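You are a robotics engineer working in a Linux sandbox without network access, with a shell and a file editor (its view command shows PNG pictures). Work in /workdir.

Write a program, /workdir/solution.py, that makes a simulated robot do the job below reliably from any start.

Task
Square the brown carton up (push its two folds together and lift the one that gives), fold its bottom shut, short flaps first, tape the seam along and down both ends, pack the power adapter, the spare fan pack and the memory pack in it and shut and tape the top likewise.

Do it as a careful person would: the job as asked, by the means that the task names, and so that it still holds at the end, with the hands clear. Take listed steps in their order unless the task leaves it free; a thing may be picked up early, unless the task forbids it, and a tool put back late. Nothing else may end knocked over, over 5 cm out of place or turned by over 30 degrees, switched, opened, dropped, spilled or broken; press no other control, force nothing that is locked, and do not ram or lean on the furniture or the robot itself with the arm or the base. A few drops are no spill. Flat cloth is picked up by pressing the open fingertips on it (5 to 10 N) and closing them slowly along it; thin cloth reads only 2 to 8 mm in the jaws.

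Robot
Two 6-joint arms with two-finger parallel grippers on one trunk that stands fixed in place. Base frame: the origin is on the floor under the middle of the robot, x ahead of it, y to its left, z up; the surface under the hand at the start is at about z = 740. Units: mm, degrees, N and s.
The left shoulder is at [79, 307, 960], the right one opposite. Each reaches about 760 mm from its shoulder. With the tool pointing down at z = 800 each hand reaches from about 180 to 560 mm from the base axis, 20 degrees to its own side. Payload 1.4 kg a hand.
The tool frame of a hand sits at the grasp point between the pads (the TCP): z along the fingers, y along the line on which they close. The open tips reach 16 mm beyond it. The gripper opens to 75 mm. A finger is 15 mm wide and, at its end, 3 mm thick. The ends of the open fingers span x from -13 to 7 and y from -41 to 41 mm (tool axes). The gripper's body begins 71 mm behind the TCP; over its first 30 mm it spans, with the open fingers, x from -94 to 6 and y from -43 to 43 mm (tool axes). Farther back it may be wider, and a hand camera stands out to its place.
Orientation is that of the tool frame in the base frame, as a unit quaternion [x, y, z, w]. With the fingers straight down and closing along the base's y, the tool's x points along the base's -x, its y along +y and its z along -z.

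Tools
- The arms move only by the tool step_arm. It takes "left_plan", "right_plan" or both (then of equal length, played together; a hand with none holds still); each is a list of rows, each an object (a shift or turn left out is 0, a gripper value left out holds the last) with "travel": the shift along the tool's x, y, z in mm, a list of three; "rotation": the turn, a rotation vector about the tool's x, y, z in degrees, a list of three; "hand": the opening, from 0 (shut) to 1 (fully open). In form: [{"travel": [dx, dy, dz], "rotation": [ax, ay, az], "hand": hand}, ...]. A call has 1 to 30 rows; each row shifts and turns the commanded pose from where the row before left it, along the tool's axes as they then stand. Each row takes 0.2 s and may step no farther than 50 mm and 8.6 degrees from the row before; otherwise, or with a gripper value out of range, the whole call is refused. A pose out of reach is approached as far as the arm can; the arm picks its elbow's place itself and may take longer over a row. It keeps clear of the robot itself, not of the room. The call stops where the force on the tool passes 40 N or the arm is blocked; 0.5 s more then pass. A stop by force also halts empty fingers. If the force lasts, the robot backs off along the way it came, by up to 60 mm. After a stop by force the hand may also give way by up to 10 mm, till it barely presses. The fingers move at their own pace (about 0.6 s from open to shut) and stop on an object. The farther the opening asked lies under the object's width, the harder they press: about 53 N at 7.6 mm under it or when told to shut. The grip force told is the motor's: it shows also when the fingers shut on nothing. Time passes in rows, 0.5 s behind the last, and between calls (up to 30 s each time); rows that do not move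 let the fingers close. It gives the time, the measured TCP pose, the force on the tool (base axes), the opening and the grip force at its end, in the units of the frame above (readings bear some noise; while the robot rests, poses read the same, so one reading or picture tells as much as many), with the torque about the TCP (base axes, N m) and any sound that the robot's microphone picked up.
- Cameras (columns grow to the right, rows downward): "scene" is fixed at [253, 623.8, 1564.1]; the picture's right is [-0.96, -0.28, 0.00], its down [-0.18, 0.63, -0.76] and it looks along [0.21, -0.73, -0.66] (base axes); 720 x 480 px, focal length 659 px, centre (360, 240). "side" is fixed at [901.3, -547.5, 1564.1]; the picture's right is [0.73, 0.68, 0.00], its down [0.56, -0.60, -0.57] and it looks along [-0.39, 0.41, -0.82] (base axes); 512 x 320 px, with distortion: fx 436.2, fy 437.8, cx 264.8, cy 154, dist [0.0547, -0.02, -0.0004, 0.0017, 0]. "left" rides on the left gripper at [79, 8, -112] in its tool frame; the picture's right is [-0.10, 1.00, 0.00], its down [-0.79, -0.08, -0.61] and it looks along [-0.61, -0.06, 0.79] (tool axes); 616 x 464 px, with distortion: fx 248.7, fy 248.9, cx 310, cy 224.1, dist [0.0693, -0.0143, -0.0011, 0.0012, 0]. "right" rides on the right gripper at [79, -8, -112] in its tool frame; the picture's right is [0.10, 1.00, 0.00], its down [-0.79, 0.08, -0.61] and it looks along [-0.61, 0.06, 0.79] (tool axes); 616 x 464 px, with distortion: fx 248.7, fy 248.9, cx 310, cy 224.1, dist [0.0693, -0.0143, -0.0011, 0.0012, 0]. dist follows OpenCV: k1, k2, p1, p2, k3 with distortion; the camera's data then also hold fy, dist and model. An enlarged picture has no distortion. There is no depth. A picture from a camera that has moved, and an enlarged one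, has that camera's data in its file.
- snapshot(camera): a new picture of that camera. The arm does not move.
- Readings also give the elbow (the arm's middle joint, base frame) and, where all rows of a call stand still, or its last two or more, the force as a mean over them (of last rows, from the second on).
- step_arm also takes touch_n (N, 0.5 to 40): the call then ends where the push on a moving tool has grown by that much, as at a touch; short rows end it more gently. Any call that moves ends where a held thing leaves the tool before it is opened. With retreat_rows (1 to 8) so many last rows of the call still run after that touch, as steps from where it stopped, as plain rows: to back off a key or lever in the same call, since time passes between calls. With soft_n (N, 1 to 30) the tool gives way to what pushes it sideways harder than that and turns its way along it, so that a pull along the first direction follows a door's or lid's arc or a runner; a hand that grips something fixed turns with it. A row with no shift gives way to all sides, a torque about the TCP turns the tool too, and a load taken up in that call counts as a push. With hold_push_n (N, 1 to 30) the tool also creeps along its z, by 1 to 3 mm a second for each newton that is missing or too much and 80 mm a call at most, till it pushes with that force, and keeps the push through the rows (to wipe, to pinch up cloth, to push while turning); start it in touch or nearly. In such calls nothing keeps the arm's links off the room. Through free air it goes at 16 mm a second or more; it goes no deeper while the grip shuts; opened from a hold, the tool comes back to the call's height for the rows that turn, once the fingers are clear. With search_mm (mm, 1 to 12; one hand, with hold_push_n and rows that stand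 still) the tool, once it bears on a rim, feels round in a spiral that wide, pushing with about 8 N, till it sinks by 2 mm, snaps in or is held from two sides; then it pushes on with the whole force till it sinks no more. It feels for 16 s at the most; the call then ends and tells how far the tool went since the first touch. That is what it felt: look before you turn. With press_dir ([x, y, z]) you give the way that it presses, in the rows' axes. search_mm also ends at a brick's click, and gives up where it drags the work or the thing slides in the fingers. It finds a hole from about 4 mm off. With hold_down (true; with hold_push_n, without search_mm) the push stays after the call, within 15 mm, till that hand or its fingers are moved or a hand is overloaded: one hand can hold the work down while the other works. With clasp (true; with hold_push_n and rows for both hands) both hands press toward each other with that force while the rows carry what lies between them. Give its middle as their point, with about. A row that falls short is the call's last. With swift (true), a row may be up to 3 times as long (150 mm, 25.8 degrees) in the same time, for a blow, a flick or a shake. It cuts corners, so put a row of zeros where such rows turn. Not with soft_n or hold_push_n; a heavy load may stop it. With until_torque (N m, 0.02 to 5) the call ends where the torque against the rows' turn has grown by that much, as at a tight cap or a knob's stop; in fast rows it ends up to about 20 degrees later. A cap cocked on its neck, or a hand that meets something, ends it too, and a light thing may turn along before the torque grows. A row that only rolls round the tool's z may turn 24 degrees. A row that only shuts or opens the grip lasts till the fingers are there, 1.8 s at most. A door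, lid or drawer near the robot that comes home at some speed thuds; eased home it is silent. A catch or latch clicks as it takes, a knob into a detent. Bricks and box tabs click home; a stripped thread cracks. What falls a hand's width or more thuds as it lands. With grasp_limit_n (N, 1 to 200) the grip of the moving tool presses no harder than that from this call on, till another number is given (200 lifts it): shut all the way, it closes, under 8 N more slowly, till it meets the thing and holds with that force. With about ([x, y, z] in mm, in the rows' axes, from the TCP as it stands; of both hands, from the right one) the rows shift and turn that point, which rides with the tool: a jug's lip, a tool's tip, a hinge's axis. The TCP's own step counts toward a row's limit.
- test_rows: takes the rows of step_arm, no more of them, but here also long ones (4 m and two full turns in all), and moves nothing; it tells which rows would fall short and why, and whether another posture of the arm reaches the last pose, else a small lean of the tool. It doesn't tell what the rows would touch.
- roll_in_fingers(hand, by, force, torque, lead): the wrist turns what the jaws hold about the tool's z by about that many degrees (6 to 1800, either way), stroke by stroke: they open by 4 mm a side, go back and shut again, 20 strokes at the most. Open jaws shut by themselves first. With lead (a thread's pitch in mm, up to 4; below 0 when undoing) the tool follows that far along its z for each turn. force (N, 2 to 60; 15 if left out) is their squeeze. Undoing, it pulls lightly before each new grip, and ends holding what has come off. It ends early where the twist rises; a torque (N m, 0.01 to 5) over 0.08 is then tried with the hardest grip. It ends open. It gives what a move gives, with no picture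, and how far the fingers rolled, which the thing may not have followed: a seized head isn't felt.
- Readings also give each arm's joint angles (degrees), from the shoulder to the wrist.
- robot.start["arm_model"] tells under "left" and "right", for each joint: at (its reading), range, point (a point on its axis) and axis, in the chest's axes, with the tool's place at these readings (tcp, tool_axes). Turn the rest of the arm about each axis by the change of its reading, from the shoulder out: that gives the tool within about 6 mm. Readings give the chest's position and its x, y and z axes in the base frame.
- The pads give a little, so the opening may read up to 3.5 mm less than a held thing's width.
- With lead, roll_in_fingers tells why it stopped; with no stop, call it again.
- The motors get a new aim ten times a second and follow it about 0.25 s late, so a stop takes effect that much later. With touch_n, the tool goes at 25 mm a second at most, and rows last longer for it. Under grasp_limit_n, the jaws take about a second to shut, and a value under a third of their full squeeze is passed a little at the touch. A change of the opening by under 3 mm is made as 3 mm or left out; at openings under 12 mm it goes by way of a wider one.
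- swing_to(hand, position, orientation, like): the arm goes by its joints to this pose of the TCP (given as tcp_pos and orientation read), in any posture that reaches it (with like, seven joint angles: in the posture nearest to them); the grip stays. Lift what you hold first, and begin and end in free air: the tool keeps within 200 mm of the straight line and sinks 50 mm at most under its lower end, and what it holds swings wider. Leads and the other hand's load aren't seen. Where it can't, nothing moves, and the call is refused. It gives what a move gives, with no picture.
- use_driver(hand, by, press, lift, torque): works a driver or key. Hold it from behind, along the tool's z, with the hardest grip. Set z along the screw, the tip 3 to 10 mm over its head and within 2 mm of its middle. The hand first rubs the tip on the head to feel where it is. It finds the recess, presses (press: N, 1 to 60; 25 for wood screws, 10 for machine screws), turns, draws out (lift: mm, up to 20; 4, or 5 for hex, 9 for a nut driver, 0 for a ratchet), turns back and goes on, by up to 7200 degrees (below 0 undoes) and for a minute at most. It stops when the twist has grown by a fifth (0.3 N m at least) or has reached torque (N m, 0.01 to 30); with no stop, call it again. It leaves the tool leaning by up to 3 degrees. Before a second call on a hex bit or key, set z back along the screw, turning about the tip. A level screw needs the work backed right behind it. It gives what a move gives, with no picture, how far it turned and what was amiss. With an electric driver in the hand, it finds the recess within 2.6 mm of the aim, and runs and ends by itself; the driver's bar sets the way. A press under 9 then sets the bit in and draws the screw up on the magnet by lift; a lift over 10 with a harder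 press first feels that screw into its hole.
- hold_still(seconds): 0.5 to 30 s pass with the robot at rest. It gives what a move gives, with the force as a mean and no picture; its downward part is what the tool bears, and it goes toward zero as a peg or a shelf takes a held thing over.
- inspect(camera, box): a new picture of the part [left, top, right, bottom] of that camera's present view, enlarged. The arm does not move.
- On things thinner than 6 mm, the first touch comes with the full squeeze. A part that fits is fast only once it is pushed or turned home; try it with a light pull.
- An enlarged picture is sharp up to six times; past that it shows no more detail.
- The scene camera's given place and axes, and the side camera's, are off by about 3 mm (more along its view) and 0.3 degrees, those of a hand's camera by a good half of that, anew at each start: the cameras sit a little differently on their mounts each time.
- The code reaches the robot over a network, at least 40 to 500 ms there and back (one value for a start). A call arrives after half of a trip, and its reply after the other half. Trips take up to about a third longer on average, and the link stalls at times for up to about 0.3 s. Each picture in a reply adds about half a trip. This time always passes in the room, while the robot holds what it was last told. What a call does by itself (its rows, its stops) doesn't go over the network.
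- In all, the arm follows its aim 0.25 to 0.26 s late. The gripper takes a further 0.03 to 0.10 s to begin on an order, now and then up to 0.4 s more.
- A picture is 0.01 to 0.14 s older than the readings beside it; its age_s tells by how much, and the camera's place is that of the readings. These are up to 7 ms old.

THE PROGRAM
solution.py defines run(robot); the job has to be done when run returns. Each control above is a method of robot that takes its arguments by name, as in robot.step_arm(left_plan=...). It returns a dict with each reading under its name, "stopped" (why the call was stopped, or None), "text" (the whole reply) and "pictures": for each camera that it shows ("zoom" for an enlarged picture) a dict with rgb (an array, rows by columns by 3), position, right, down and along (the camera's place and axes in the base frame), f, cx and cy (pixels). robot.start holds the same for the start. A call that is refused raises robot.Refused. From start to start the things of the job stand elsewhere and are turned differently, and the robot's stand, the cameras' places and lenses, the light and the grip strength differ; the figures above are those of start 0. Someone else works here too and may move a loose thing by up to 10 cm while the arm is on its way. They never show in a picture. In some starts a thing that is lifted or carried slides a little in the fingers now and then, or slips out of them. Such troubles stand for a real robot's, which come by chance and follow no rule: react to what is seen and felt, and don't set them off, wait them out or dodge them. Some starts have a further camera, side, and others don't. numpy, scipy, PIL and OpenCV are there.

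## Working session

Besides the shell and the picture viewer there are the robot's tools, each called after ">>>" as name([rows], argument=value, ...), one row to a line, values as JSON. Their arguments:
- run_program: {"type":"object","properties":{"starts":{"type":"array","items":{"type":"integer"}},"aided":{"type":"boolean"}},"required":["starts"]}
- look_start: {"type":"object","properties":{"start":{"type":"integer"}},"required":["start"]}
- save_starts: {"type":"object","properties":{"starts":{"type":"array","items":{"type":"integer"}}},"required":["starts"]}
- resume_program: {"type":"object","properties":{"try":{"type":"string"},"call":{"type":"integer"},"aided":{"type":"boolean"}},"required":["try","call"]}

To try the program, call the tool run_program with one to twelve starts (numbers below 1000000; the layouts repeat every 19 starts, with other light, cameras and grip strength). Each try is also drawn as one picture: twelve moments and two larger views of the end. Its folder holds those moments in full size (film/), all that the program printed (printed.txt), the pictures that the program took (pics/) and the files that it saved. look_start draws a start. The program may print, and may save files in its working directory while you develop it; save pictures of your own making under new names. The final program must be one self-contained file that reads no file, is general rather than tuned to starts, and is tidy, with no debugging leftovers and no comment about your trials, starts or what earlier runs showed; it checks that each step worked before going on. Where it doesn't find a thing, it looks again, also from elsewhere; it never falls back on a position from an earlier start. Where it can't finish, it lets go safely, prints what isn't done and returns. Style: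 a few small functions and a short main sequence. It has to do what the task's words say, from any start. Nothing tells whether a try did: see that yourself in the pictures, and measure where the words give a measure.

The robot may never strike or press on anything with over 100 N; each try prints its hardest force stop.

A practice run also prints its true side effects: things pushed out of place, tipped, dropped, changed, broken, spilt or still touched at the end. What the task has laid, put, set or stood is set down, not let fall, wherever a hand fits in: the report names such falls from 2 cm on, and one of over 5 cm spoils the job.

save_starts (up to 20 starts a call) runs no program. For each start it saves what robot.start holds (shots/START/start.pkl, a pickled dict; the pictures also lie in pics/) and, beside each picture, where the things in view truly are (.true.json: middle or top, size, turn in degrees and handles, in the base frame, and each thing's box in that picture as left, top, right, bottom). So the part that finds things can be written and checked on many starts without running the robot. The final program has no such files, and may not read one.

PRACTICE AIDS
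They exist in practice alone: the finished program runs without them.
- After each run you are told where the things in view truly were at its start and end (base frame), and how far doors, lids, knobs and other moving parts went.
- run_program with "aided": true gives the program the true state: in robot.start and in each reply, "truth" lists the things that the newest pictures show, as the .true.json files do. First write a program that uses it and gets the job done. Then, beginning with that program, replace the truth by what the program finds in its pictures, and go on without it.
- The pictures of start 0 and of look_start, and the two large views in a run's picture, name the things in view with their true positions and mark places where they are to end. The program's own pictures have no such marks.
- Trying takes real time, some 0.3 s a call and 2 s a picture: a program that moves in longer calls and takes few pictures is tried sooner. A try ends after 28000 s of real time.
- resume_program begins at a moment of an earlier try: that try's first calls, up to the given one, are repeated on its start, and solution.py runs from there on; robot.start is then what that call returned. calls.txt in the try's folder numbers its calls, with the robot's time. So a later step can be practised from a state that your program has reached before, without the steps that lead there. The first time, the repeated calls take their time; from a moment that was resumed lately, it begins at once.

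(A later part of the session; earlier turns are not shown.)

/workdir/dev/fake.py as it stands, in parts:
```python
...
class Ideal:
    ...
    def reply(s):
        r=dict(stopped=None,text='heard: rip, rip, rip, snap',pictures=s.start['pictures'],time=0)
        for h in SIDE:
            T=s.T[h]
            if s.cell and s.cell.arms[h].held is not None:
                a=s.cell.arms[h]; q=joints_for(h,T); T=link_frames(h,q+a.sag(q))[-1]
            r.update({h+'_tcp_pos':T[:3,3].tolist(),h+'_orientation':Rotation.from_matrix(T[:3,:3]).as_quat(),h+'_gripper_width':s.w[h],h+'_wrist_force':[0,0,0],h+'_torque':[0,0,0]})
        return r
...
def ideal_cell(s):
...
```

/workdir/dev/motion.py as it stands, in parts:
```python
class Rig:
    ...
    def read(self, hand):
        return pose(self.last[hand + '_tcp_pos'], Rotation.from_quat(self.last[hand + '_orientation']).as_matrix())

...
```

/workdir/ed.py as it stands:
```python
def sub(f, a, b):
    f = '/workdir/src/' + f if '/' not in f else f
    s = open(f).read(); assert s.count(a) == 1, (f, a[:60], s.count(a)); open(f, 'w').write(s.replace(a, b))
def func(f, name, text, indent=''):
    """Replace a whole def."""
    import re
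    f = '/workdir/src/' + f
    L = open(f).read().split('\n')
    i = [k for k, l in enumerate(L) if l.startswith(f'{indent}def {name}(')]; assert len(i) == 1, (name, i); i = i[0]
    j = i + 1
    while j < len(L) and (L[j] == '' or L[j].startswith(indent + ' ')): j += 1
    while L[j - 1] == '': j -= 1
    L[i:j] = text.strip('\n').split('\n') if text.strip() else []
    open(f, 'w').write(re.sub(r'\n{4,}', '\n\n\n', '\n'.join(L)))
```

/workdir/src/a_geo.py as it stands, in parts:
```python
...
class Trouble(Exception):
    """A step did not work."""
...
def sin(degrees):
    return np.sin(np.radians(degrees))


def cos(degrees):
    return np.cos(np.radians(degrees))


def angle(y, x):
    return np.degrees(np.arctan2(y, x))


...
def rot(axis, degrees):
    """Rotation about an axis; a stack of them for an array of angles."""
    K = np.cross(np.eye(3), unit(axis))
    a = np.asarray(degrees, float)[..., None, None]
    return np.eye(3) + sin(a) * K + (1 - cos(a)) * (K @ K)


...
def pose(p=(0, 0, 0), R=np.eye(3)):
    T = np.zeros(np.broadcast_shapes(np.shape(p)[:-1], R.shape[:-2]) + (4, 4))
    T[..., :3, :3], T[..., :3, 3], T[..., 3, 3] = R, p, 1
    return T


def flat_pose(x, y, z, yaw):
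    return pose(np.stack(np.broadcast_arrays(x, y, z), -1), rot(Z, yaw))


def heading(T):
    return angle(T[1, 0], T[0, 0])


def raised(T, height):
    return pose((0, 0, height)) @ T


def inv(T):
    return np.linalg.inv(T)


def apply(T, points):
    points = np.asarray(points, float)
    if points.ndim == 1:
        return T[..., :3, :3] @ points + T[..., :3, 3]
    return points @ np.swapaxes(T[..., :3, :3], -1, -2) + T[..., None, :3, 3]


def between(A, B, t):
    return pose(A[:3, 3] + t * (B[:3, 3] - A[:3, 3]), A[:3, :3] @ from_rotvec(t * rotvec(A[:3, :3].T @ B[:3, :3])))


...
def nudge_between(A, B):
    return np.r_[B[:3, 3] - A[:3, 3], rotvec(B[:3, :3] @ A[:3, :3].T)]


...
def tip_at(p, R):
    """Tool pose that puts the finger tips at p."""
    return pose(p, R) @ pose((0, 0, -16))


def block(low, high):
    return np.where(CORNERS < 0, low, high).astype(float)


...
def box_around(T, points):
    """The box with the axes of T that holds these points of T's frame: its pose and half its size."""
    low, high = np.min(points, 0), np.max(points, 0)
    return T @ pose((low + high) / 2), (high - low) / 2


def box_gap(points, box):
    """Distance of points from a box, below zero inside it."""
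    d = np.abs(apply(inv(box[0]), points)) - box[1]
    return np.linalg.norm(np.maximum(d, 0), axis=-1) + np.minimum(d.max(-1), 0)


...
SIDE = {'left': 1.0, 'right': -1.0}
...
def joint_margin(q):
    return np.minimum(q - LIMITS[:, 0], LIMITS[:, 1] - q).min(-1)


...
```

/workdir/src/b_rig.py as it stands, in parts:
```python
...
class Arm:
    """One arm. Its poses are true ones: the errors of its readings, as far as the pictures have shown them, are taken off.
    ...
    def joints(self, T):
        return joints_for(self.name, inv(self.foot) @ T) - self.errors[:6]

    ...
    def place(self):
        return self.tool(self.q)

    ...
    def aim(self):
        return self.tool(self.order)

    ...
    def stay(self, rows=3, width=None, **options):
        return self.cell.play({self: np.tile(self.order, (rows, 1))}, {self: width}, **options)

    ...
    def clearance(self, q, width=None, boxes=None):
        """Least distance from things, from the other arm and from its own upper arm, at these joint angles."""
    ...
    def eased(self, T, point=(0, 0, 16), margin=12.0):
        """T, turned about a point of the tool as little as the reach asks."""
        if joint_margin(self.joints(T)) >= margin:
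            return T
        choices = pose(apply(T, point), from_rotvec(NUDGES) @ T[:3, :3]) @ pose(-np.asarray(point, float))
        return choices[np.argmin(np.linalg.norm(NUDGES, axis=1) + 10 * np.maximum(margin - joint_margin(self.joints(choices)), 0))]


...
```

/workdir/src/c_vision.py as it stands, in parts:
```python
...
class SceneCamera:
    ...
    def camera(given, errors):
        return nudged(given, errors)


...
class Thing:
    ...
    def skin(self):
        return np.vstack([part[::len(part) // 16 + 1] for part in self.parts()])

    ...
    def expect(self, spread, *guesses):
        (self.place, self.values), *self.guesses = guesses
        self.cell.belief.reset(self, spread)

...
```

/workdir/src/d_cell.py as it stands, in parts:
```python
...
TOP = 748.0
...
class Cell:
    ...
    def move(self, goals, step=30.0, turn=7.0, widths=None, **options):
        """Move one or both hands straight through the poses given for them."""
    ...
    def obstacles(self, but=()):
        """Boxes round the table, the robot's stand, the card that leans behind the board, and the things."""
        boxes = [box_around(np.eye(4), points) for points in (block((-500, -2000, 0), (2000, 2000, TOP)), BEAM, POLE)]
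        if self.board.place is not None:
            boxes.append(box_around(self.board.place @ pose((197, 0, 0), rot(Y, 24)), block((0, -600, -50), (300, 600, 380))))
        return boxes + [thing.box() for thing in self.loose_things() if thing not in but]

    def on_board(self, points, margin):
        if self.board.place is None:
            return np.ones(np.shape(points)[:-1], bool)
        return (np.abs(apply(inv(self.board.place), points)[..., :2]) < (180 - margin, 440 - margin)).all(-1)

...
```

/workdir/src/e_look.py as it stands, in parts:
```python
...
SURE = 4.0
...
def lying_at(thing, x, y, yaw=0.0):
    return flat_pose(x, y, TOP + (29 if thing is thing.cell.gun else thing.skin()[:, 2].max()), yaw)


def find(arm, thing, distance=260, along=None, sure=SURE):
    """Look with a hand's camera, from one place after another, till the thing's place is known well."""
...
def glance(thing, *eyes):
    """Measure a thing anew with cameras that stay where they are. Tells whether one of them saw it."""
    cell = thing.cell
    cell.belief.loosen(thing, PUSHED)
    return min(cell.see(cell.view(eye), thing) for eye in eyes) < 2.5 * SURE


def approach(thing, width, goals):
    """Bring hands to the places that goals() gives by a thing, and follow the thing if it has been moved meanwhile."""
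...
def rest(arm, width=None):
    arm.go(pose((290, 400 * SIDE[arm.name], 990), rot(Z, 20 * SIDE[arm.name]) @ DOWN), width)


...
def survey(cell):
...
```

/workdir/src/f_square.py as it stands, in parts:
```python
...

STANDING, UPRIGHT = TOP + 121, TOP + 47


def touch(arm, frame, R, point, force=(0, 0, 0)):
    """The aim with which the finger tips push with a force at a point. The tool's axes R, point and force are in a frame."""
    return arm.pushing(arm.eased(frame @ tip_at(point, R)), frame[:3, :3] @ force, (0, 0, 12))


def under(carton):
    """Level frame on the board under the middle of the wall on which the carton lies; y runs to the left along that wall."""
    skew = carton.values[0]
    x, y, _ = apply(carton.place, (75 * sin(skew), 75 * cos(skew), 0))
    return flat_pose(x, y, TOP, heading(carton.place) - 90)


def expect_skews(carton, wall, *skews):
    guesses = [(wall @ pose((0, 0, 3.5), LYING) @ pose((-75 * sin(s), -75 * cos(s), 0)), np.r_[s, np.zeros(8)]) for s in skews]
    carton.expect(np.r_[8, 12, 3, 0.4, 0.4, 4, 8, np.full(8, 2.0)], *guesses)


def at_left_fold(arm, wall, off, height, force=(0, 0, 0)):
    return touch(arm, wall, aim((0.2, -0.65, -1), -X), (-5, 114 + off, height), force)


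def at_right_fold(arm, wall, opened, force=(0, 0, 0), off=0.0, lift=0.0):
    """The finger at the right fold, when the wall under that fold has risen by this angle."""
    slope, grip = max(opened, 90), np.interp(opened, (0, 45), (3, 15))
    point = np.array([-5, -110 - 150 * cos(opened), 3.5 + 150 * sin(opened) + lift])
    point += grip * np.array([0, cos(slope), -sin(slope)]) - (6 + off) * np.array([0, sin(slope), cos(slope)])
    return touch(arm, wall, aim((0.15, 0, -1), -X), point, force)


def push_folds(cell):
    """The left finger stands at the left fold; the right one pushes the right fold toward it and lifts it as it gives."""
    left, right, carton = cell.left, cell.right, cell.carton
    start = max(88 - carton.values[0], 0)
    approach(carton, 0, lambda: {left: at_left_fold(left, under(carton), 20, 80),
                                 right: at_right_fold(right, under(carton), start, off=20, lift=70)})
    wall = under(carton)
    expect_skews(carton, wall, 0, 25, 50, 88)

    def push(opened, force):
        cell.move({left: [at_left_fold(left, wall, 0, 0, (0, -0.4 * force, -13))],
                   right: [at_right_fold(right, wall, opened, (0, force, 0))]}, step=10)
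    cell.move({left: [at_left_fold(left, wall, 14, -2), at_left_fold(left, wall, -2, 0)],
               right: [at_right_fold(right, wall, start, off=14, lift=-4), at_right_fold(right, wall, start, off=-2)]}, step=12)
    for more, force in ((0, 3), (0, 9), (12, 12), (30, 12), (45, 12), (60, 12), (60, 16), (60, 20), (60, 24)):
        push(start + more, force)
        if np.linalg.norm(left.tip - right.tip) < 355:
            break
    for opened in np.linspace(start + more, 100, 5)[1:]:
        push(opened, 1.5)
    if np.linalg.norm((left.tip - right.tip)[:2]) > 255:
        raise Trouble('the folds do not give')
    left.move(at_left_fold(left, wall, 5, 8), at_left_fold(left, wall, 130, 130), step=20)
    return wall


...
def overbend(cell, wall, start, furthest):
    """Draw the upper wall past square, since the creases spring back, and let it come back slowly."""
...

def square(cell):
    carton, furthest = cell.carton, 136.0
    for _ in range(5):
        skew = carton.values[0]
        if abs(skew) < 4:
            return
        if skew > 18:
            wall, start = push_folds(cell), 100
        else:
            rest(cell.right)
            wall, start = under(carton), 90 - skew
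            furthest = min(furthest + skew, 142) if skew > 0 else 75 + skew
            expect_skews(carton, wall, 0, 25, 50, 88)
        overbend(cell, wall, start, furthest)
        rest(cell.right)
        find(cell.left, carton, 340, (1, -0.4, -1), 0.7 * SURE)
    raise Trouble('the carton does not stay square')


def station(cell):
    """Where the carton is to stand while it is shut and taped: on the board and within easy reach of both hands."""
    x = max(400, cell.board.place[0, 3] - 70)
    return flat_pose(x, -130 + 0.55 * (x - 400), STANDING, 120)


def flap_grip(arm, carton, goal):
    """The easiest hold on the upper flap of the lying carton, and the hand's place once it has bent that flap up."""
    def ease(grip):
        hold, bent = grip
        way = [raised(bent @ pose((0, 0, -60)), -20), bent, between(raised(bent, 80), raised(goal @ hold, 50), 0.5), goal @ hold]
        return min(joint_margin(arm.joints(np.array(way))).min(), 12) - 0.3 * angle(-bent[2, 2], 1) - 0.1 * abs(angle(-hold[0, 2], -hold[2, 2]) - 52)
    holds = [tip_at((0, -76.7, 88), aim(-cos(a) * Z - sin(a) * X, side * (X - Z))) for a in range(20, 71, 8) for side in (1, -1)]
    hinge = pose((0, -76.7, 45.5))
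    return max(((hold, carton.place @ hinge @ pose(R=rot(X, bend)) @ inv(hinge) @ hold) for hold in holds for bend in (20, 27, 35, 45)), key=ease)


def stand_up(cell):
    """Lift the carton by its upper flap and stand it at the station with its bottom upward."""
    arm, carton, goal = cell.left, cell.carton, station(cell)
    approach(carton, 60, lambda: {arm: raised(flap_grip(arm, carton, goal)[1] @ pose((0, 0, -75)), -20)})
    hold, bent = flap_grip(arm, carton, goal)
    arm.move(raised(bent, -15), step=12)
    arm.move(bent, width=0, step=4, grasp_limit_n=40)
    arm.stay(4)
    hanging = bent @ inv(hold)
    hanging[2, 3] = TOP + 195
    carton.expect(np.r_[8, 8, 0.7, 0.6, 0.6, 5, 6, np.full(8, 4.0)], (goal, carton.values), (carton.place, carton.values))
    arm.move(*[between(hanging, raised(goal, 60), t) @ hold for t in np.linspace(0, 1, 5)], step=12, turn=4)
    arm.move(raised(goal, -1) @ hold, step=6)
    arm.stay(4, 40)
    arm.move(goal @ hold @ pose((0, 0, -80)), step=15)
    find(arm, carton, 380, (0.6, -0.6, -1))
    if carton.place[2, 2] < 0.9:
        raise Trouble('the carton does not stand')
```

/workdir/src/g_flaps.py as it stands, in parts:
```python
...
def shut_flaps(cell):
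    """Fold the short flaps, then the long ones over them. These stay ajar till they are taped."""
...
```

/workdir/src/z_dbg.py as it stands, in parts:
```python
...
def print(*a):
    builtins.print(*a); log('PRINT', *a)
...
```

```bash
cd /workdir && python3 - <<'E'
exec(open('ed.py').read())
func('f_square.py','at_left_fold','''
def at_fold(arm, wall, off, height, force=(0, 0, 0), width=0.0):
    """The finger tips beside the fold on the arm's side. Jaws that stand open put the inner tip that much higher."""
    s, lean = SIDE[arm.name], FOLD_LEAN[arm.name]
    point = np.array([-5, s * (185 + off) - 75, height]) + (width / 2 + 3) * np.array([0, s * cos(lean), sin(lean)])
    return touch(arm, wall, aim((0.22, -s * sin(lean), -cos(lean)), -X), point, force)
''')
func('f_square.py','at_right_fold','''
def under_fold(arm, wall, opened, force=0.0, off=0.0, lift=0.0):
    """The right finger under its fold, when the wall below that fold has risen by this angle."""
    lean = FOLD_LEAN[arm.name]
    slope, depth = max(opened, 90 - lean), np.interp(opened, (0, 45), (0, 15))
    point = np.array([-5, -110 - 150 * cos(opened), 3.5 + 150 * sin(opened) + lift])
    point += depth * np.array([0, cos(slope), -sin(slope)]) - (3 + off) * np.array([0, sin(slope), cos(slope)])
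    return touch(arm, wall, aim((0.22, sin(lean), -cos(lean)), -X), point, force * Y)
''')
func('f_square.py','push_folds','''
def push_folds(cell, width, force):
    """The left finger stands at the left fold; the right one pushes the right fold toward it and lifts it as it gives."""
    left, right, carton = cell.left, cell.right, cell.carton
    start = max(90 - carton.values[0], 0)
    approach(carton, 0, lambda: {left: at_fold(left, under(carton), 20, 70), right: under_fold(right, under(carton), start, off=20, lift=70)})
    wall = under(carton)
    expect_skews(carton, wall, 0, 15, 30, 55, 88)

    def push(right_aim, counter, down=9, off=0, jaws=0):
        cell.move({left: [at_fold(left, wall, off, 0, (0, -counter, -down))], right: [right_aim]}, step=9, widths={right: jaws})
    if start < 10:
        for off, side_force, down in ((14, 0, 3), (0, 4, 3), (0, 8, 3)):
            push(at_fold(right, wall, off, 0, (0, side_force, -down), width), side_force, down + side_force / 4, off, width)
        for share in (0.55, 0.7, 0.85, 1):
            push(at_fold(right, wall, 0, 22, (0, share * force, 0)), 0.7 * share * force)
        for opened, share in ((18, 1), (30, 0.7), (45, 0.4)):
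            push(under_fold(right, wall, opened, share * force), 0.7 * share * force)
        if np.linalg.norm(left.tip - right.tip) > 362:
            push(at_fold(right, wall, 0, 3, 4 * Y), 2)
            cell.move({arm: [at_fold(arm, wall, 0, 2), at_fold(arm, wall, 20, 5), at_fold(arm, wall, 20, 70)] for arm in (left, right)}, step=12)
            return None
    else:
        push(under_fold(right, wall, start, off=14), 0, 3, 14)
        push(under_fold(right, wall, start, 4), 4)
    for opened in (60, 80, 100):
        push(under_fold(right, wall, max(opened, start), 2), 1.5)
    left.move(at_fold(left, wall, 5, 8), at_fold(left, wall, 130, 130), step=20)
    return wall
''')
func('f_square.py','square','''
def square(cell):
    carton, furthest = cell.carton, 136.0
    for width, force in ((18, 21), (20, 25), (14, 26), (17, 27), (22, 27), (12, 27), (18, 27)):
        skew = carton.values[0]
        if abs(skew) < 4:
            return
        if skew > 18:
            wall, start = push_folds(cell, width, force), 100
        else:
            rest(cell.right)
            wall, start = under(carton), 90 - skew
            furthest = min(furthest + skew, 142) if skew > 0 else 75 + skew
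            expect_skews(carton, wall, 0, 15, 30, 55, 88)
        if wall is not None:
            overbend(cell, wall, start, furthest)
        rest(cell.right)
        find(cell.left, carton, 340, (1, -0.4, -1), 0.7 * SURE)
    raise Trouble('the carton does not stay square')
''')
sub('f_square.py','STANDING, UPRIGHT = TOP + 121, TOP + 47\n',"STANDING, UPRIGHT = TOP + 121, TOP + 47\nFOLD_LEAN = {'left': 33, 'right': 26}\n")
func('f_square.py','flap_grip','''
def flap_grip(arm, carton, goal):
    """The easiest hold on the upper flap of the lying carton, the hand's place before that flap, and its place once it has bent it up."""
    def grip(slant, bend):
        hold, hinge = tip_at((0, -76.7, 88), aim(-cos(slant) * Z - sin(slant) * X, X - Z)), pose((0, -76.7, 45.5))
        bent = carton.place @ hinge @ pose(R=rot(X, bend)) @ inv(hinge) @ hold
        return hold, pose(carton.place[:3, :3] @ (45, 0, 72) - 10 * Z, bent[:3, :3]) + pose(bent[:3, 3], np.zeros((3, 3))) - pose(R=np.zeros((3, 3))), bent

    def ease(grip):
        hold, before, bent = grip
        way = [before, bent, between(raised(bent, 80), raised(goal @ hold, 50), 0.5), goal @ hold]
        return min(joint_margin(arm.joints(np.array(way))).min(), 12) - 0.3 * angle(-bent[2, 2], 1) - 0.1 * abs(angle(-hold[0, 2], -hold[2, 2]) - 52)
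    return max((grip(slant, bend) for slant in range(20, 71, 8) for bend in (20, 27, 35, 45)), key=ease)
''')
sub('f_square.py',"pose(carton.place[:3, :3] @ (45, 0, 72) - 10 * Z, bent[:3, :3]) + pose(bent[:3, 3], np.zeros((3, 3))) - pose(R=np.zeros((3, 3))), bent","pose(carton.place[:3, :3] @ (45, 0, 72) - 10 * Z) @ bent, bent")
func('f_square.py','stand_up','''
def stand_up(cell):
    """Lift the carton by its upper flap and stand it at the station with its bottom upward."""
    arm, carton, goal = cell.left, cell.carton, station(cell)
    approach(carton, 60, lambda: {arm: flap_grip(arm, carton, goal)[1]})
    hold, _, bent = flap_grip(arm, carton, goal)
    arm.move(raised(bent, -15), step=12)
    arm.move(bent, width=0, step=4, grasp_limit_n=40)
    arm.stay(4)
    hanging = bent @ inv(hold)
    hanging[2, 3] = TOP + 195
    guesses = [(place, np.r_[skew, carton.values[1:]]) for place in (goal, carton.place) for skew in (2, 15, 30)]
    carton.expect(np.r_[8, 8, 0.7, 0.6, 0.6, 5, 6, np.full(8, 4.0)], *guesses)
    arm.move(*[between(hanging, raised(goal, 60), t) @ hold for t in np.linspace(0, 1, 5)], step=12, turn=4)
    arm.move(raised(goal, -1) @ hold, step=6)
    arm.stay(4, 40)
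    arm.move(goal @ pose((45, 0, 72)) @ hold, step=15)
    find(arm, carton, 380, (0.6, -0.6, -1))
    if carton.place[2, 2] < 0.9:
        raise Trouble('the carton does not stand')
''')
E
cat > dev/t8.py <<'E'
exec(open('/workdir/dev/fake.py').read())
import traceback
Arm.pushing=lambda s,T,f,p=None:T
for s in range(19):
    c=ideal_cell(s); t0=time.time(); low=[99,99]; big={}
    rows=Arm.rows; eased=Arm.eased
    def e(self,T,*a,**k):
        E=eased(self,T,*a,**k); n=[f.name for f in traceback.extract_stack() if f.name in ('fold_short','crease_left_flap','fold_long','shut_flaps','square')][-1]
        big[n]=max(big.get(n,0),round(np.linalg.norm(nudge_between(T,E)[3:]))); return E
    Arm.eased=e
    try:
        survey(c)
        square(c); stand_up(c); shut_flaps(c); a=big; big={}
        c.carton.place[2,3]=UPRIGHT; c.carton.values=np.r_[0,np.zeros(4),np.full(4,90.)]; shut_flaps(c)
        print(s,list(a.values()),list(big.values()),c.robot.rows,c.robot.calls,c.robot.pics,round(time.time()-t0))
    except Trouble as e: print(s,e,[(f.name,f.lineno) for f in traceback.extract_tb(e.__traceback__)[1:4]])
    Arm.eased=eased
E
time python3 dev/t8.py
```

```text
0 [21, 14, 21, 10, 0] [5, 11, 0, 0] 1095 112 42 4
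1 [0, 11, 18, 5, 0] [0, 7, 0, 0] 1133 112 42 3
2 [0, 11, 18, 5, 0] [0, 7, 0, 0] 1158 113 42 5
3 [5, 14, 21, 10, 0] [5, 11, 0, 0] 1132 113 42 3
4 [0, 11, 18, 5, 0] [0, 7, 0, 0] 1131 112 42 3
5 [7, 14, 21, 10, 0] [5, 7, 0, 0] 1116 113 42 3
6 [16, 11, 18, 5, 0] [0, 7, 0, 0] 1170 115 42 3
7 [0, 11, 18, 5, 0] [0, 7, 0, 0] 1132 112 42 3
8 [16, 11, 18, 5, 0] [0, 7, 0, 0] 1173 115 42 3
9 [25, 19, 25, 15, 0] [11, 14, 5, 0] 1129 114 42 3
10 [14, 11, 18, 5, 0] [0, 7, 0, 0] 1142 113 42 3
11 [0, 11, 18, 5, 0] [0, 7, 0, 0] 1156 113 42 3
12 [10, 11, 18, 5, 0] [0, 7, 0, 0] 1148 113 42 3
13 [7, 14, 21, 7, 0] [5, 7, 0, 0] 1117 113 42 4
14 [14, 14, 21, 10, 0] [5, 11, 0, 0] 1118 112 42 3
15 [0, 11, 18, 5, 0] [0, 7, 0, 0] 1135 113 42 3
16 [21, 18, 25, 15, 0] [11, 14, 5, 0] 1113 113 42 4
17 [0, 11, 18, 5, 0] [0, 7, 0, 0] 1119 113 42 3
18 [0, 11, 18, 5, 0] [0, 7, 0, 0] 1136 112 42 3
real	1m5.347s
user	1m3.723s
sys	0m0.567s
```

```bash
cd /workdir && for f in e23 e24 e25 e27 e28; do echo "#### $f"; sed -n '4,40p' dev/$f.py | cut -c1-260; done; grep -n "def press" -A6 dev/*.py | head -20
```

```text
#### e23
def go(robot):
    g, s = begin(robot, ('040', 'gun')); H = s['H']
    C = cshow(g)
    RL = aim((-1, 0, -0.3), (0, 0, -1)); O = (6, 0, 16)
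    g.move(left=[press('left', C, RL, (60, 0, 150), offset=O), press('left', C, RL, (25, -12, 105), offset=O)], grips={'left': 50})
    g.move(left=[press('left', C, RL, (25, -10, 70), (0, 0, -4), O), press('left', C, RL, (25, -4, 47.5), (0, 0, -6), O)], step=8); C = cshow(g); show(g)
    d = g.cmd['left'][:3, :3].T @ (0, 0, -1)
    g.play({'left': [g.cmd['left']] * 15}, hold_push_n=12, press_dir=d.tolist(), hold_down=True); C = cshow(g); show(g)
    gshow(g, H)
    checkpoint(g, 'ready', H=H)
    zoom(g, 'side', C[:3, 3] + (0, 0, 80), 200); snap(g, 'left')
#### e24
def tape(g, C, H, s, F=5, gap=0, nose=None, pull=0):
    p, d = on_path(s, gap)
    t = np.array([-d[2], 0, d[0]])
    return gun_cmd(C @ gun_at(p, nose or nose_at(s), 180), H, C[:3, :3] @ (F * d + pull * t))
def tshow(g, C, H, tag):
    G = inv(C) @ g.read('right') @ inv(H)
    cshow(g, f'{tag} roller {apply(G, ROLLER)} nose {math.degrees(math.atan2(-G[2, 0], G[2, 1])):.0f} Fc {C[:3, :3].T @ g.force("right")}')
    x = [l for l in g.last['text'].split('\n') if not l.startswith(('time', 'left_', 'right_', 'chest', 'left j', 'right j', 'taken', 'stops so'))]
    if x: print('     ', x)
def go(robot):
    g, s = begin(robot, ('041', 'ready')); H = s['H']
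    C = cshow(g)
    RL = aim((-1, 0, -1.2), (0, 0, -1)); O = (0, 0, 16)
    g.move(left=[press('left', C, RL, (45, -6, 66), (0, 0, -6), O)], right=tape(g, C, H, -175, 0, 25), grips={'left': 42}, step=8, turn=3); cshow(g)
    g.move(left=[press('left', C, RL, (60, -4, 47.5), (0, 0, -17), O)], step=6); C = cshow(g)
    checkpoint(g, 'held', H=H, C=C)
    for s, F, gap in ((-175, 0, 10), (-175, 5, 0), (-150, 5, 0), (-130, 5, 0), (-113, 8, 0), (-80, 10, 0), (-40, 10, 0)):
        g.move(right=tape(g, C, H, s, F, gap), step=5, turn=3); tshow(g, C, H, s)
        if s in (-130, -40) or F == 5 and s == -175: zoom(g, 'scene', apply(C, (-100, 0, 50)), 160); zoom(g, 'side', apply(C, (-100, 0, 50)), 160)
    checkpoint(g, 'mid', H=H, C=C)
    print(list(truth(g)))
#### e25
def go(robot):
    g, s = begin(robot, ('042', 'held')); H = s['H']
    C = cshow(g)
    RL = aim((-1, 0, -1.2), (0, 0, -1)); O = (0, 0, 16)
    P = lambda F: press('left', C, RL, (60, -4, 47.5), (0, 0, -F), O)
    def do(tag, *Fs, **k):
        t = g.last['time']; a = g.read('left')[:3, 3]; c = g.cmd['left'][:3, 3]
        ok = g.move(left=[P(F) for F in Fs], **k)
        cshow(g, f'{tag} {Fs} {ok} dt {g.last["time"] - t:.1f} moved {np.linalg.norm(g.read("left")[:3, 3] - a):.0f} cmd {np.linalg.norm(P(Fs[-1])[:3, 3] - c):.0f} lag {np.linalg.norm(P(Fs[-1])[:3, 3] - g.read("left")[:3, 3]):.0f}')
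        return ok
    for F in (4, 7, 10, 13, 16, 19):
        if not do('inc', F, step=8): break
    do('reset', 3)
    do('fast', 17, step=48)
    do('reset', 3)
    do('over', 19, 17, step=15)
    do('reset', 3)
    do('still', 17, 17, 17, 17, step=15)
    do('reset', 3)
    d = g.read('left')[:3, :3].T @ (0, 0, -1)
    for k in range(2):
        g.play({'left': [g.cmd['left']] * 10}, hold_push_n=15, press_dir=d.tolist(), hold_down=True); cshow(g); show(g)
#### e27
def go(robot):
    g, s = begin(robot, ('044', 'mid')); H = s['H']; C = s['C']; fixcmd(g, H)
    g.move(right=rol(g, C, H, (-65, 0, 58), 62, (0, 0, -10)), step=5, turn=3); tshow(g, C, H, '')
    g.cmd['left'] = T = g.read('left')
    g.move(left=[pose((-30, 50, 90)) @ T, pose((-60, 200, 140)) @ T]); show(g); g.cmd['left'] = g.read('left'); tshow(g, C, H, 'free')
    checkpoint(g, 'alone', H=H, C=C)
    for x in range(-45, 76, 20):
        g.move(right=rol(g, C, H, (x, 3, 58), 62, (0, 0, -10)), step=5, turn=3); tshow(g, C, H, x)
        zoom(g, 'scene', apply(C, (x - 20, 0, 60)), 100)
    checkpoint(g, 'end', H=H, C=C)
#### e28
def go(robot):
    g, s = begin(robot, ('046', 'end')); H = s['H']; C = s['C']
    for p, nose, F in (((100, 3, 58), 54, (0, 0, -9)), ((115, 3, 58), 48, (0, 0, -5)), ((132, 3, 54), 43, (0, 0, -1.5)), ((130, 3, 35), 40, (-1, 0, -1)), ((125, 3, 30), 40, (-4, 0, -1)), ((125, 3, 15), 40, (-5, 0, -1)), ((125, 3, 0), 40, (-5, 0, -1))):
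        g.move(right=rol(g, C, H, p, nose, F), step=5, turn=3); tshow(g, C, H, p)
        if p[2] < 56: zoom(g, 'scene', apply(C, (110, 0, 40)), 100)
    checkpoint(g, 'end', H=H, C=C)
dev/cart.py:29:def press(hand, C, R, p, F=(0, 0, 0), offset=(0, 0, 16)):
dev/cart.py-30-    T = eased(hand, apply(C, p), C[:3, :3] @ R, offset, margin=12)
dev/cart.py-31-    return pushing(hand, T, C[:3, :3] @ np.asarray(F, float))
dev/cart.py-32-def fold(hand, C, R, end, a, r=55, along=0, k=4.5):
dev/cart.py-33-    p, d = flap_at(end, a, r, along)
dev/cart.py-34-    return press(hand, C, R, p, d * k * 55 / r * np.clip(0.35 + a / 140, 0, 1) * (a > 0))
dev/cart.py-35-def wedge(hand, C, R, end, a, along=0.0, slope=41, s=22, T0=None, lean=22):
--
dev/e14.py:7:def press(hand, C, R, p, F):
dev/e14.py-8-    T = eased(hand, apply(C, p), C[:3, :3] @ R, margin=12)
dev/e14.py-9-    return pushing(hand, T, C[:3, :3] @ np.asarray(F, float))
dev/e14.py-10-def fold(hand, C, R, end, a, r=55, along=0, k=4.5):
dev/e14.py-11-    p, d = flap_at(end, a, r, along)
dev/e14.py-12-    return press(hand, C, R, p, d * k * 55 / r * np.clip(0.35 + a / 140, 0, 1) * (a > 0))
dev/e14.py-13-def run(robot):
```

```bash
cd /workdir && cat > src/h_pack.py <<'E'


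# ---------------------------------------------------------------- carrying things, and packing

PACKING_LEANS, SHIFTING_LEANS = (28, 33, 38, 43), range(-24, 49, 8)
BERTHS = {'fan pack': (-29, 0, -20), 'power adapter': (37, 0, 20), 'memory pack': (-22, 26, -12)}


def room_at(arm, thing, T, width=75):
    """What the joints and the hand have to spare at these poses by a thing, and above them. Below 0 it won't do."""
    q, above = arm.joints(T), arm.joints(raised(T, 50))
    gap = arm.clearance(q, width, arm.cell.obstacles(but=[thing])[1:])
    return np.minimum(np.minimum(joint_margin(q), joint_margin(above)) - 4, gap - 2)


def take(arm, thing, choose_hold, width, thickness, force):
    """Grip a thing that lies on the board, by the hold that choose_hold() gives, and lift it a little."""
    def over():
        T = thing.place @ choose_hold()
        return {arm: raised(T @ pose((0, 0, -25)), 50)}
    approach(thing, width, over)
    hold = choose_hold()
    T = thing.place @ hold
    arm.move(raised(T, 25), step=15)
    arm.move(T, step=7)
    arm.stay(8, 0, grasp_limit_n=force)
    if not -5 < arm.width - thickness < 4:
        arm.stay(4, width)
        arm.move(raised(T, 60), step=12)
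        raise Trouble(f'the {thing.name} is not gripped')
    arm.held, arm.hold = thing, hold
    arm.move(raised(T, 15), step=6, turn=4)


def let_go(arm, width):
    thing, arm.held = arm.held, None
    thing.expect(np.r_[4, 4, 1, 0.4, 0.4, 3], (arm.place @ inv(arm.hold), thing.values))
    arm.stay(5, width)


def put(arm, place, width):
    """Lay what a hand holds on the board."""
    thing, T = arm.held, place @ arm.hold
    arm.move(raised(T, 15), step=15, turn=4)
    arm.move(raised(T, -1), step=5)
    let_go(arm, width)
    thing.place = lying_at(thing, *thing.place[:2, 3], heading(thing.place))
    arm.move(raised(T, 60), step=15)


def size_of(pack):
    return 2 * pack.skin().max(0)


def pack_holds(pack, leans):
    """Holds across a pack, 40 mm from either end, with the fingers leaning toward that end."""
    length, _, height = size_of(pack)
    return np.array([pose(R=rot(Z, end)) @ pose((40 - length / 2, 0, 5 - height / 2 + 16 * cos(a)), aim((-sin(a), 0, -cos(a)), X))
                     for a in leans for end in (0, 180)])


def best_hold(arm, pack, leans, *places):
    """The hold that leaves most to spare at all these places, and how much that is."""
    holds = pack_holds(pack, leans)
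    room = np.min([room_at(arm, pack, place @ holds) for place in places], 0)
    best = np.argmax(np.minimum(room, 8) - 0.05 * np.abs(np.repeat(leans, 2) - np.mean(leans)))
    return holds[best], room[best]


def in_the_way(pack, places):
    """Whether a pack at these places would lie where the carton is to be opened, or to be stood and turned over."""
    cell, carton = pack.cell, pack.cell.carton
    zones = [box_around(station(cell), block((-150, -125, -200), (150, 200, 0)))]
    if abs(carton.place[2, 2]) < 0.5:
        zones.append(box_around(under(carton), block((-135, -330, -50), (135, 175, 80))))
    rim = np.vstack([pack.skin(), pack.skin() * (0, 1, 1)])
    return np.min([box_gap(apply(places, rim), zone).min(-1) for zone in zones], 0) < 0


def is_ready(pack):
    return not in_the_way(pack, pack.place) and best_hold(pack.cell.left, pack, PACKING_LEANS, pack.place)[1] > 0


def parking(pack):
    """The hand that is to shift a pack, and the nearest free place from which it can be packed later."""
    cell, here = pack.cell, pack.place
    x, y, turn = (a.ravel() for a in np.meshgrid(np.arange(-150, 151, 20), np.arange(60, 411, 20), np.arange(-90, 91, 15)))
    places = flat_pose(x + cell.board.place[0, 3], y + cell.board.place[1, 3], here[2, 3], heading(here) + turn)
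    corners = apply(places, np.vstack([pack.skin() * (a, 1, 1) for a in (1, 0.4, 0)]))
    gaps = np.min([box_gap(corners, box).min(-1) for box in cell.obstacles(but=[pack])[1:]], 0)
    spare = joint_margin(cell.left.joints(places[:, None] @ pack_holds(pack, PACKING_LEANS[1:3]))).max(1)
    cost = np.linalg.norm(places[:, :2, 3] - here[:2, 3], axis=1) + np.abs(turn) + 6 * np.maximum(40 - gaps, 0)
    cost += 12 * np.maximum(20 - spare, 0) + 500 * in_the_way(pack, pose(places[:, :3, 3], places[:, :3, :3] * 1.2))
    allowed = (gaps > 12) & (spare > 8) & cell.on_board(corners, 0).all(-1) & (np.linalg.norm(places - here, axis=(1, 2)) > 15)
    for arm in (cell.left, cell.right):
        holds = pack_holds(pack, SHIFTING_LEANS)
        holds = holds[room_at(arm, pack, here @ holds) > 0]
        within = allowed & (joint_margin(arm.joints(places[:, None] @ holds)) > 6).any(1)
        for k in sorted(np.flatnonzero(within), key=cost.__getitem__)[:60]:
            if best_hold(arm, pack, SHIFTING_LEANS, here, places[k])[1] > 0 and best_hold(cell.left, pack, PACKING_LEANS, places[k])[1] > 0:
                return arm, places[k]
    return None, None


def park(pack):
    arm, place = parking(pack)
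    if arm is None:
        return False
    take(arm, pack, lambda: best_hold(arm, pack, SHIFTING_LEANS, pack.place, place)[0], 75, size_of(pack)[1], 18)
    arm.move(raised(pack.place @ arm.hold, 48), raised(place @ arm.hold, 48), step=20, turn=5)
    put(arm, place, 75)
    glance(pack, arm)
    if arm is pack.cell.right:
        rest(arm)
    return True


def make_room(cell):
    """Shift the packs that lie in the carton's way, or so that the left hand could not pack them."""
    for _ in range(6):
        if not any(park(pack) for pack in cell.packs if not is_ready(pack)):
            return


def stow(cell, pack):
    """Lay a pack in the open carton, well away from the left flap. The hand goes in aslant, with its camera."""
    arm, carton = cell.left, cell.carton
    take(arm, pack, lambda: best_hold(arm, pack, PACKING_LEANS, pack.place)[0], 75, size_of(pack)[1], 18)
    (length, width, height), (side, floor, tilt) = size_of(pack), BERTHS[pack.name]
    berth = pose((length / 2 - 101, side, floor - 41 + (height * cos(tilt) + width * abs(sin(tilt))) / 2), rot(X, tilt))
    inside = berth @ pose(R=rot(Z, 180 * (arm.hold[0, 0] < 0))) @ arm.hold
    way = [pose((x, y, z), inside[:3, :3]) for x, y, z in ((40, side / 2, 160), (-10, side / 2, 130), (-52, side / 2, 98), (-58, side, floor + 15))]
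    arm.move(raised(arm.aim, 40), step=15)
    approach(carton, None, lambda: {arm: carton.place @ way[0]})
    arm.move(*[carton.place @ T for T in way[1:]], step=12)
    arm.move(carton.place @ inside, step=6)
    let_go(arm, width + 12)
    pack.place = None
    cell.packs.remove(pack)
    arm.move(*[carton.place @ T for T in way[::-1]], step=12)


def pack_all(cell):
    for pack in list(cell.packs):
        find(cell.left, cell.carton, 400, (0.5, -0.5, -1))
        find(cell.left, pack, 280)
        for _ in range(2):
            if best_hold(cell.left, pack, PACKING_LEANS, pack.place)[1] < 0:
                park(pack)
        stow(cell, pack)
E
cat > dev/t9.py <<'E'
exec(open('/workdir/dev/fake.py').read())
import traceback,sys
Arm.pushing=lambda s,T,f,p=None:T
_take=take
def take(arm,thing,ch,width,thickness,force):
    arm.cell.robot.thick=thickness
    try: _take(arm,thing,ch,width,thickness,force)
    finally: pass
_sa=Ideal.step_arm
def sa(s,**k):
    r=_sa(s,**k)
    for h in SIDE:
        if 'grasp_limit_n' in k and k.get(h+'_plan') and s.w[h]==0: s.w[h]=getattr(s,'thick',3); s.thick=3
    return s.reply()
Ideal.step_arm=sa
_parking=parking
def parking(p):
    t=time.time(); a,T=_parking(p); print('   ',p.name,'way' if in_the_way(p,p.place) else 'reach',a and a.name,p.place[:2,3].round(),round(heading(p.place)),'->',a and (T[:2,3].round(),round(heading(T))),round(time.time()-t,1)); return a,T
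for s in (map(int,sys.argv[1:]) if sys.argv[1:] else range(19)):
    c=ideal_cell(s); t0=time.time()
    try:
        survey(c); make_room(c); rest(c.left)
        print(s,[is_ready(p) for p in c.packs])
        c.carton.place=station(c); c.carton.place[2,3]=UPRIGHT; c.carton.values=np.r_[0,np.zeros(4),np.full(4,90.)]
        pack_all(c)
    except Trouble as e: print(s,e,[(f.name,f.lineno) for f in traceback.extract_tb(e.__traceback__)[1:5]])
E
time python3 dev/t9.py
```

```text
    fan pack way left [492.   3.] 41 -> (array([554.,  60.]), 41) 0.1
    power adapter way None [619. -30.] 51 -> None 0.1
0 [np.True_, False, np.True_]
    fan pack reach None [554.  60.] 41 -> None 0.1
    fan pack reach None [554.  60.] 41 -> None 0.1
0 the left hand cannot reach its aim [('pack_all', 150), ('stow', 135), ('move', 105), ('move', 54)]
    power adapter way left [510.  75.] 116 -> (array([530., 100.]), 146) 0.1
    power adapter way left [530. 100.] 146 -> (array([530., 120.]), 146) 0.1
1 [np.True_, np.True_, np.True_]
1 the left hand cannot reach its aim [('pack_all', 150), ('stow', 135), ('move', 105), ('move', 54)]
    fan pack way left [217. 118.] -30 -> (array([310., 170.]), -15) 0.1
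    power adapter way left [452. 132.] 3 -> (array([450., 150.]), -12) 0.1
2 [np.True_, np.True_, np.True_]
2 the left hand cannot reach its aim [('pack_all', 150), ('stow', 135), ('move', 105), ('move', 54)]
    fan pack way left [390.  85.] -174 -> (array([396., 151.]), -174) 0.1
    power adapter way left [617. 122.] 17 -> (array([596., 131.]), 2) 0.1
3 [np.True_, np.True_, np.True_]
3 the left hand cannot reach its aim [('pack_all', 150), ('stow', 135), ('move', 105), ('move', 54)]
    power adapter way left [544.  69.] 89 -> (array([550., 100.]), 134) 0.1
4 [np.True_, np.True_, np.True_]
4 the left hand cannot reach its aim [('pack_all', 150), ('stow', 135), ('move', 105), ('move', 54)]
    fan pack way left [471.  53.] 15 -> (array([429., 118.]), 15) 0.1
    power adapter way left [589.  81.] 3 -> (array([589., 118.]), 18) 0.1
5 [np.True_, np.True_, np.True_]
5 the left hand cannot reach its aim [('pack_all', 150), ('stow', 135), ('move', 105), ('move', 54)]
    fan pack way left [301. -81.] 173 -> (array([320.,  70.]), 173) 0.1
    power adapter way left [502. -68.] 3 -> (array([540., -10.]), -87) 0.1
    memory pack way left [468.  81.] 43 -> (array([440.,  50.]), 58) 0.1
    memory pack way left [440.  50.] 58 -> (array([460.,  70.]), -17) 0.1
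6 [np.True_, np.True_, np.True_]
    fan pack way left [297. 154.] 143 -> (array([292., 179.]), 113) 0.1
7 [np.True_, np.True_, np.True_]
7 the left hand cannot reach its aim [('pack_all', 150), ('stow', 135), ('move', 105), ('move', 54)]
    fan pack way left [357. -94.] 177 -> (array([500.,  70.]), 177) 0.1
    power adapter way left [502. -68.] 3 -> (array([540., -50.]), -57) 0.1
    memory pack way left [350.  10.] -99 -> (array([300.,  50.]), -114) 0.1
8 [np.True_, np.True_, np.True_]
8 the left hand cannot reach its aim [('pack_all', 150), ('stow', 135), ('move', 105), ('move', 54)]
    fan pack way left [429. -16.] -25 -> (array([426., 122.]), -55) 0.1
    power adapter way None [690. -16.] 81 -> None 0.1
9 [np.True_, False, np.True_]
9 the left hand cannot reach its aim [('pack_all', 150), ('stow', 135), ('move', 105), ('move', 54)]
    fan pack way left [318. -42.] 47 -> (array([330.,  60.]), 47) 0.1
    power adapter way left [500. -30.] -85 -> (array([490.,  40.]), -55) 0.1
10 [np.True_, np.True_, np.True_]
10 the left hand cannot reach its aim [('pack_all', 150), ('stow', 135), ('move', 105), ('move', 54)]
    fan pack way left [316. 104.] -159 -> (array([330., 140.]), -159) 0.1
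    power adapter way left [552.  82.] 3 -> (array([590.,  80.]), -72) 0.1
11 [np.True_, np.True_, np.True_]
    power adapter way left [542.  14.] 3 -> (array([519.,  32.]), -27) 0.1
12 [np.True_, np.True_, np.True_]
    fan pack way left [398.  91.] -74 -> (array([347., 137.]), -89) 0.1
    power adapter way left [545.  80.] 172 -> (array([547.,  97.]), 172) 0.1
    power adapter way left [547.  97.] 172 -> (array([567.,  97.]), 172) 0.1
13 [np.True_, np.True_, np.True_]
13 the left hand cannot reach its aim [('pack_all', 150), ('stow', 135), ('move', 105), ('move', 54)]
    fan pack way left [359.  22.] -143 -> (array([400.,  90.]), -143) 0.1
    power adapter way left [550.  10.] -151 -> (array([580.,  50.]), 179) 0.1
14 [np.True_, np.True_, np.True_]
14 the left hand cannot reach its aim [('pack_all', 150), ('stow', 135), ('move', 105), ('move', 54)]
    fan pack way left [302.  67.] -65 -> (array([295., 116.]), -65) 0.1
15 [np.True_, np.True_, np.True_]
15 the left hand cannot reach its aim [('pack_all', 150), ('stow', 135), ('move', 105), ('move', 54)]
    fan pack reach None [667. 137.] -120 -> None 0.1
    power adapter way left [643.  33.] 4 -> (array([424., 150.]), -56) 0.1
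    fan pack reach None [667. 137.] -120 -> None 0.1
16 [np.False_, np.True_, np.True_]
    fan pack reach None [667. 137.] -120 -> None 0.1
    fan pack reach None [667. 137.] -120 -> None 0.1
16 the left hand cannot reach its aim [('pack_all', 150), ('stow', 128), ('take', 7), ('take', 21)]
    fan pack way left [333.   8.] -16 -> (array([320.,  70.]), -1) 0.1
17 [np.True_, np.True_, np.True_]
17 the left hand cannot reach its aim [('pack_all', 150), ('stow', 135), ('move', 105), ('move', 54)]
    fan pack way left [354.  84.] 31 -> (array([350., 120.]), 16) 0.1
18 [np.True_, np.True_, np.True_]
18 the left hand cannot reach its aim [('pack_all', 150), ('stow', 135), ('move', 105), ('move', 54)]
real	0m40.527s
user	0m40.362s
sys	0m0.224s
```

```bash
cd /workdir && cat > dev/t.py <<'E'
exec(open('/workdir/dev/fake.py').read())
for s in (1,9,3):
  c=ideal_cell(s); survey(c); arm=c.left
  C=station(c); C[2,3]=UPRIGHT; print(s,C[:2,3])
  for pack in c.packs:
    for lean in (28,33,38,43,48):
        hold=pack_holds(pack,[lean])[0]
        (length, width, height), (side, floor, tilt) = size_of(pack), BERTHS[pack.name]
        berth = pose((length / 2 - 101, side, floor - 41 + (height * cos(tilt) + width * abs(sin(tilt))) / 2), rot(X, tilt))
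        inside = berth @ hold
        way = [pose((x, y, z), inside[:3, :3]) for x, y, z in ((40, side / 2, 160), (-10, side / 2, 130), (-52, side / 2, 98), (-58, side, floor + 15))]+[inside]
        q=arm.joints(C@np.array(way)); print(pack.name,lean,joint_margin(q).round(),q[2].round())
# reach
for lean in (40,50,60,70):
    for roll in (0,90):
        r=np.arange(400,760,2.); T=tip_at(np.c_[60+r,300+0*r,778+0*r],aim((sin(lean),0,-cos(lean)),-X)@rot(Z,roll)); m=joint_margin(arm.joints(T))
        print(lean,roll,r[m>3][[0,-1]] if (m>3).any() else None)
E
python3 dev/t.py
```

```text
1 [ 400. -130.]
fan pack 28 [ 42.  25. -14.   8.   8.] [ 56.  74.  10.  65. 105. -13.]
fan pack 33 [52. 38. 18. 27. 27.] [ 56.  58.  42.  43. 104. -14.]
fan pack 38 [61. 48. 33. 39. 38.] [ 56.  52.  57.  30. 102. -15.]
fan pack 43 [69. 57. 44. 48. 47.] [ 55.  47.  68.  19. 101. -17.]
fan pack 48 [75. 64. 53. 56. 55.] [ 55.  44.  77.   9.  99. -18.]
power adapter 28 [ 32.   8. -27. -14. -14.] [48. 81. -3. 76. 66. -1.]
power adapter 33 [43. 27. -5. 19. 19.] [48. 70. 19. 59. 66.  1.]
power adapter 38 [53. 40. 23. 33. 33.] [48. 57. 47. 39. 66.  3.]
power adapter 43 [63. 50. 37. 44. 44.] [48. 51. 61. 26. 66.  5.]
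power adapter 48 [63. 59. 47. 53. 52.] [48. 47. 71. 14. 67.  7.]
memory pack 28 [ 39.  20. -18. -12.  -4.] [ 54.  75.   6.  69.  97. -10.]
memory pack 33 [49. 35. 14. 20. 23.] [ 54.  60.  38.  47.  96. -11.]
memory pack 38 [58. 46. 30. 34. 36.] [ 54.  52.  54.  33.  95. -12.]
memory pack 43 [67. 55. 42. 45. 45.] [ 53.  47.  66.  22.  94. -12.]
memory pack 48 [74. 63. 51. 53. 53.] [ 53.  44.  75.  12.  92. -13.]
9 [486.  -82.7]
fan pack 28 [ 36.  12. -25. -18. -18.] [ 46.  80.  -1.  68. 100. -21.]
fan pack 33 [46. 29. -1. 11. 12.] [ 46.  69.  23.  50.  98. -22.]
fan pack 38 [55. 40. 23. 27. 27.] [ 45.  58.  47.  33.  95. -23.]
fan pack 43 [62. 49. 35. 38. 38.] [ 45.  52.  59.  22.  93. -24.]
fan pack 48 [69. 57. 44. 46. 45.] [ 44.  48.  68.  11.  91. -25.]
power adapter 28 [ -8. -34. -56. -39. -39.] [ 39.  96. -32.  94.  63. -11.]
power adapter 33 [ 22. -17. -38. -22. -22.] [ 38.  87. -14.  79.  62.  -8.]
power adapter 38 [ 36.  16. -20.   7.   6.] [38. 79.  4. 64. 61. -6.]
power adapter 43 [47. 32. 11. 26. 26.] [38. 64. 35. 42. 60. -4.]
power adapter 48 [55. 44. 29. 38. 37.] [38. 56. 53. 27. 60. -1.]
memory pack 28 [ 29.  -8. -32. -28. -26.] [ 45.  83.  -8.  74.  92. -19.]
memory pack 33 [ 41.  22. -16. -12.  -5.] [ 44.  76.   8.  61.  90. -19.]
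memory pack 38 [50. 35. 15. 19. 21.] [ 44.  61.  39.  40.  88. -20.]
memory pack 43 [58. 45. 30. 32. 33.] [ 43.  54.  54.  27.  86. -20.]
memory pack 48 [65. 53. 41. 42. 42.] [ 42.  50.  65.  16.  84. -20.]
3 [ 436.  -110.2]
fan pack 28 [ 42.  22. -17.  -1.   0.] [ 52.  76.   7.  65. 103. -16.]
fan pack 33 [51. 35. 15. 23. 23.] [ 52.  61.  39.  44. 101. -18.]
fan pack 38 [60. 46. 30. 36. 35.] [ 51.  53.  54.  30.  99. -19.]
fan pack 43 [67. 55. 42. 45. 45.] [ 51.  48.  66.  19.  97. -20.]
fan pack 48 [74. 62. 50. 53. 52.] [ 50.  45.  74.   9.  95. -21.]
power adapter 28 [ 24. -16. -37. -23. -23.] [ 44.  86. -13.  82.  64.  -5.]
power adapter 33 [ 38.  17. -20.   6.   6.] [44. 78.  4. 68. 64. -3.]
power adapter 38 [48. 33. 12. 26. 26.] [44. 63. 36. 46. 64. -1.]
power adapter 43 [58. 44. 29. 38. 38.] [43. 55. 53. 31. 64.  1.]
power adapter 48 [59. 54. 41. 48. 47.] [43. 50. 65. 18. 64.  4.]
memory pack 28 [ 37.  15. -22. -17. -15.] [ 50.  78.   2.  70.  95. -14.]
memory pack 33 [48. 31.  7. 14. 17.] [ 50.  64.  31.  50.  94. -15.]
memory pack 38 [56. 42. 26. 30. 31.] [ 49.  55.  50.  35.  92. -15.]
memory pack 43 [64. 52. 38. 41. 42.] [ 49.  49.  62.  23.  91. -16.]
memory pack 48 [71. 60. 48. 49. 50.] [ 49.  46.  72.  13.  89. -16.]
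40 0 [400. 662.]
40 90 [400. 696.]
50 0 [400. 702.]
50 90 [400. 728.]
60 0 [400. 734.]
60 90 [400. 750.]
70 0 [418. 756.]
70 90 [466. 758.]
```

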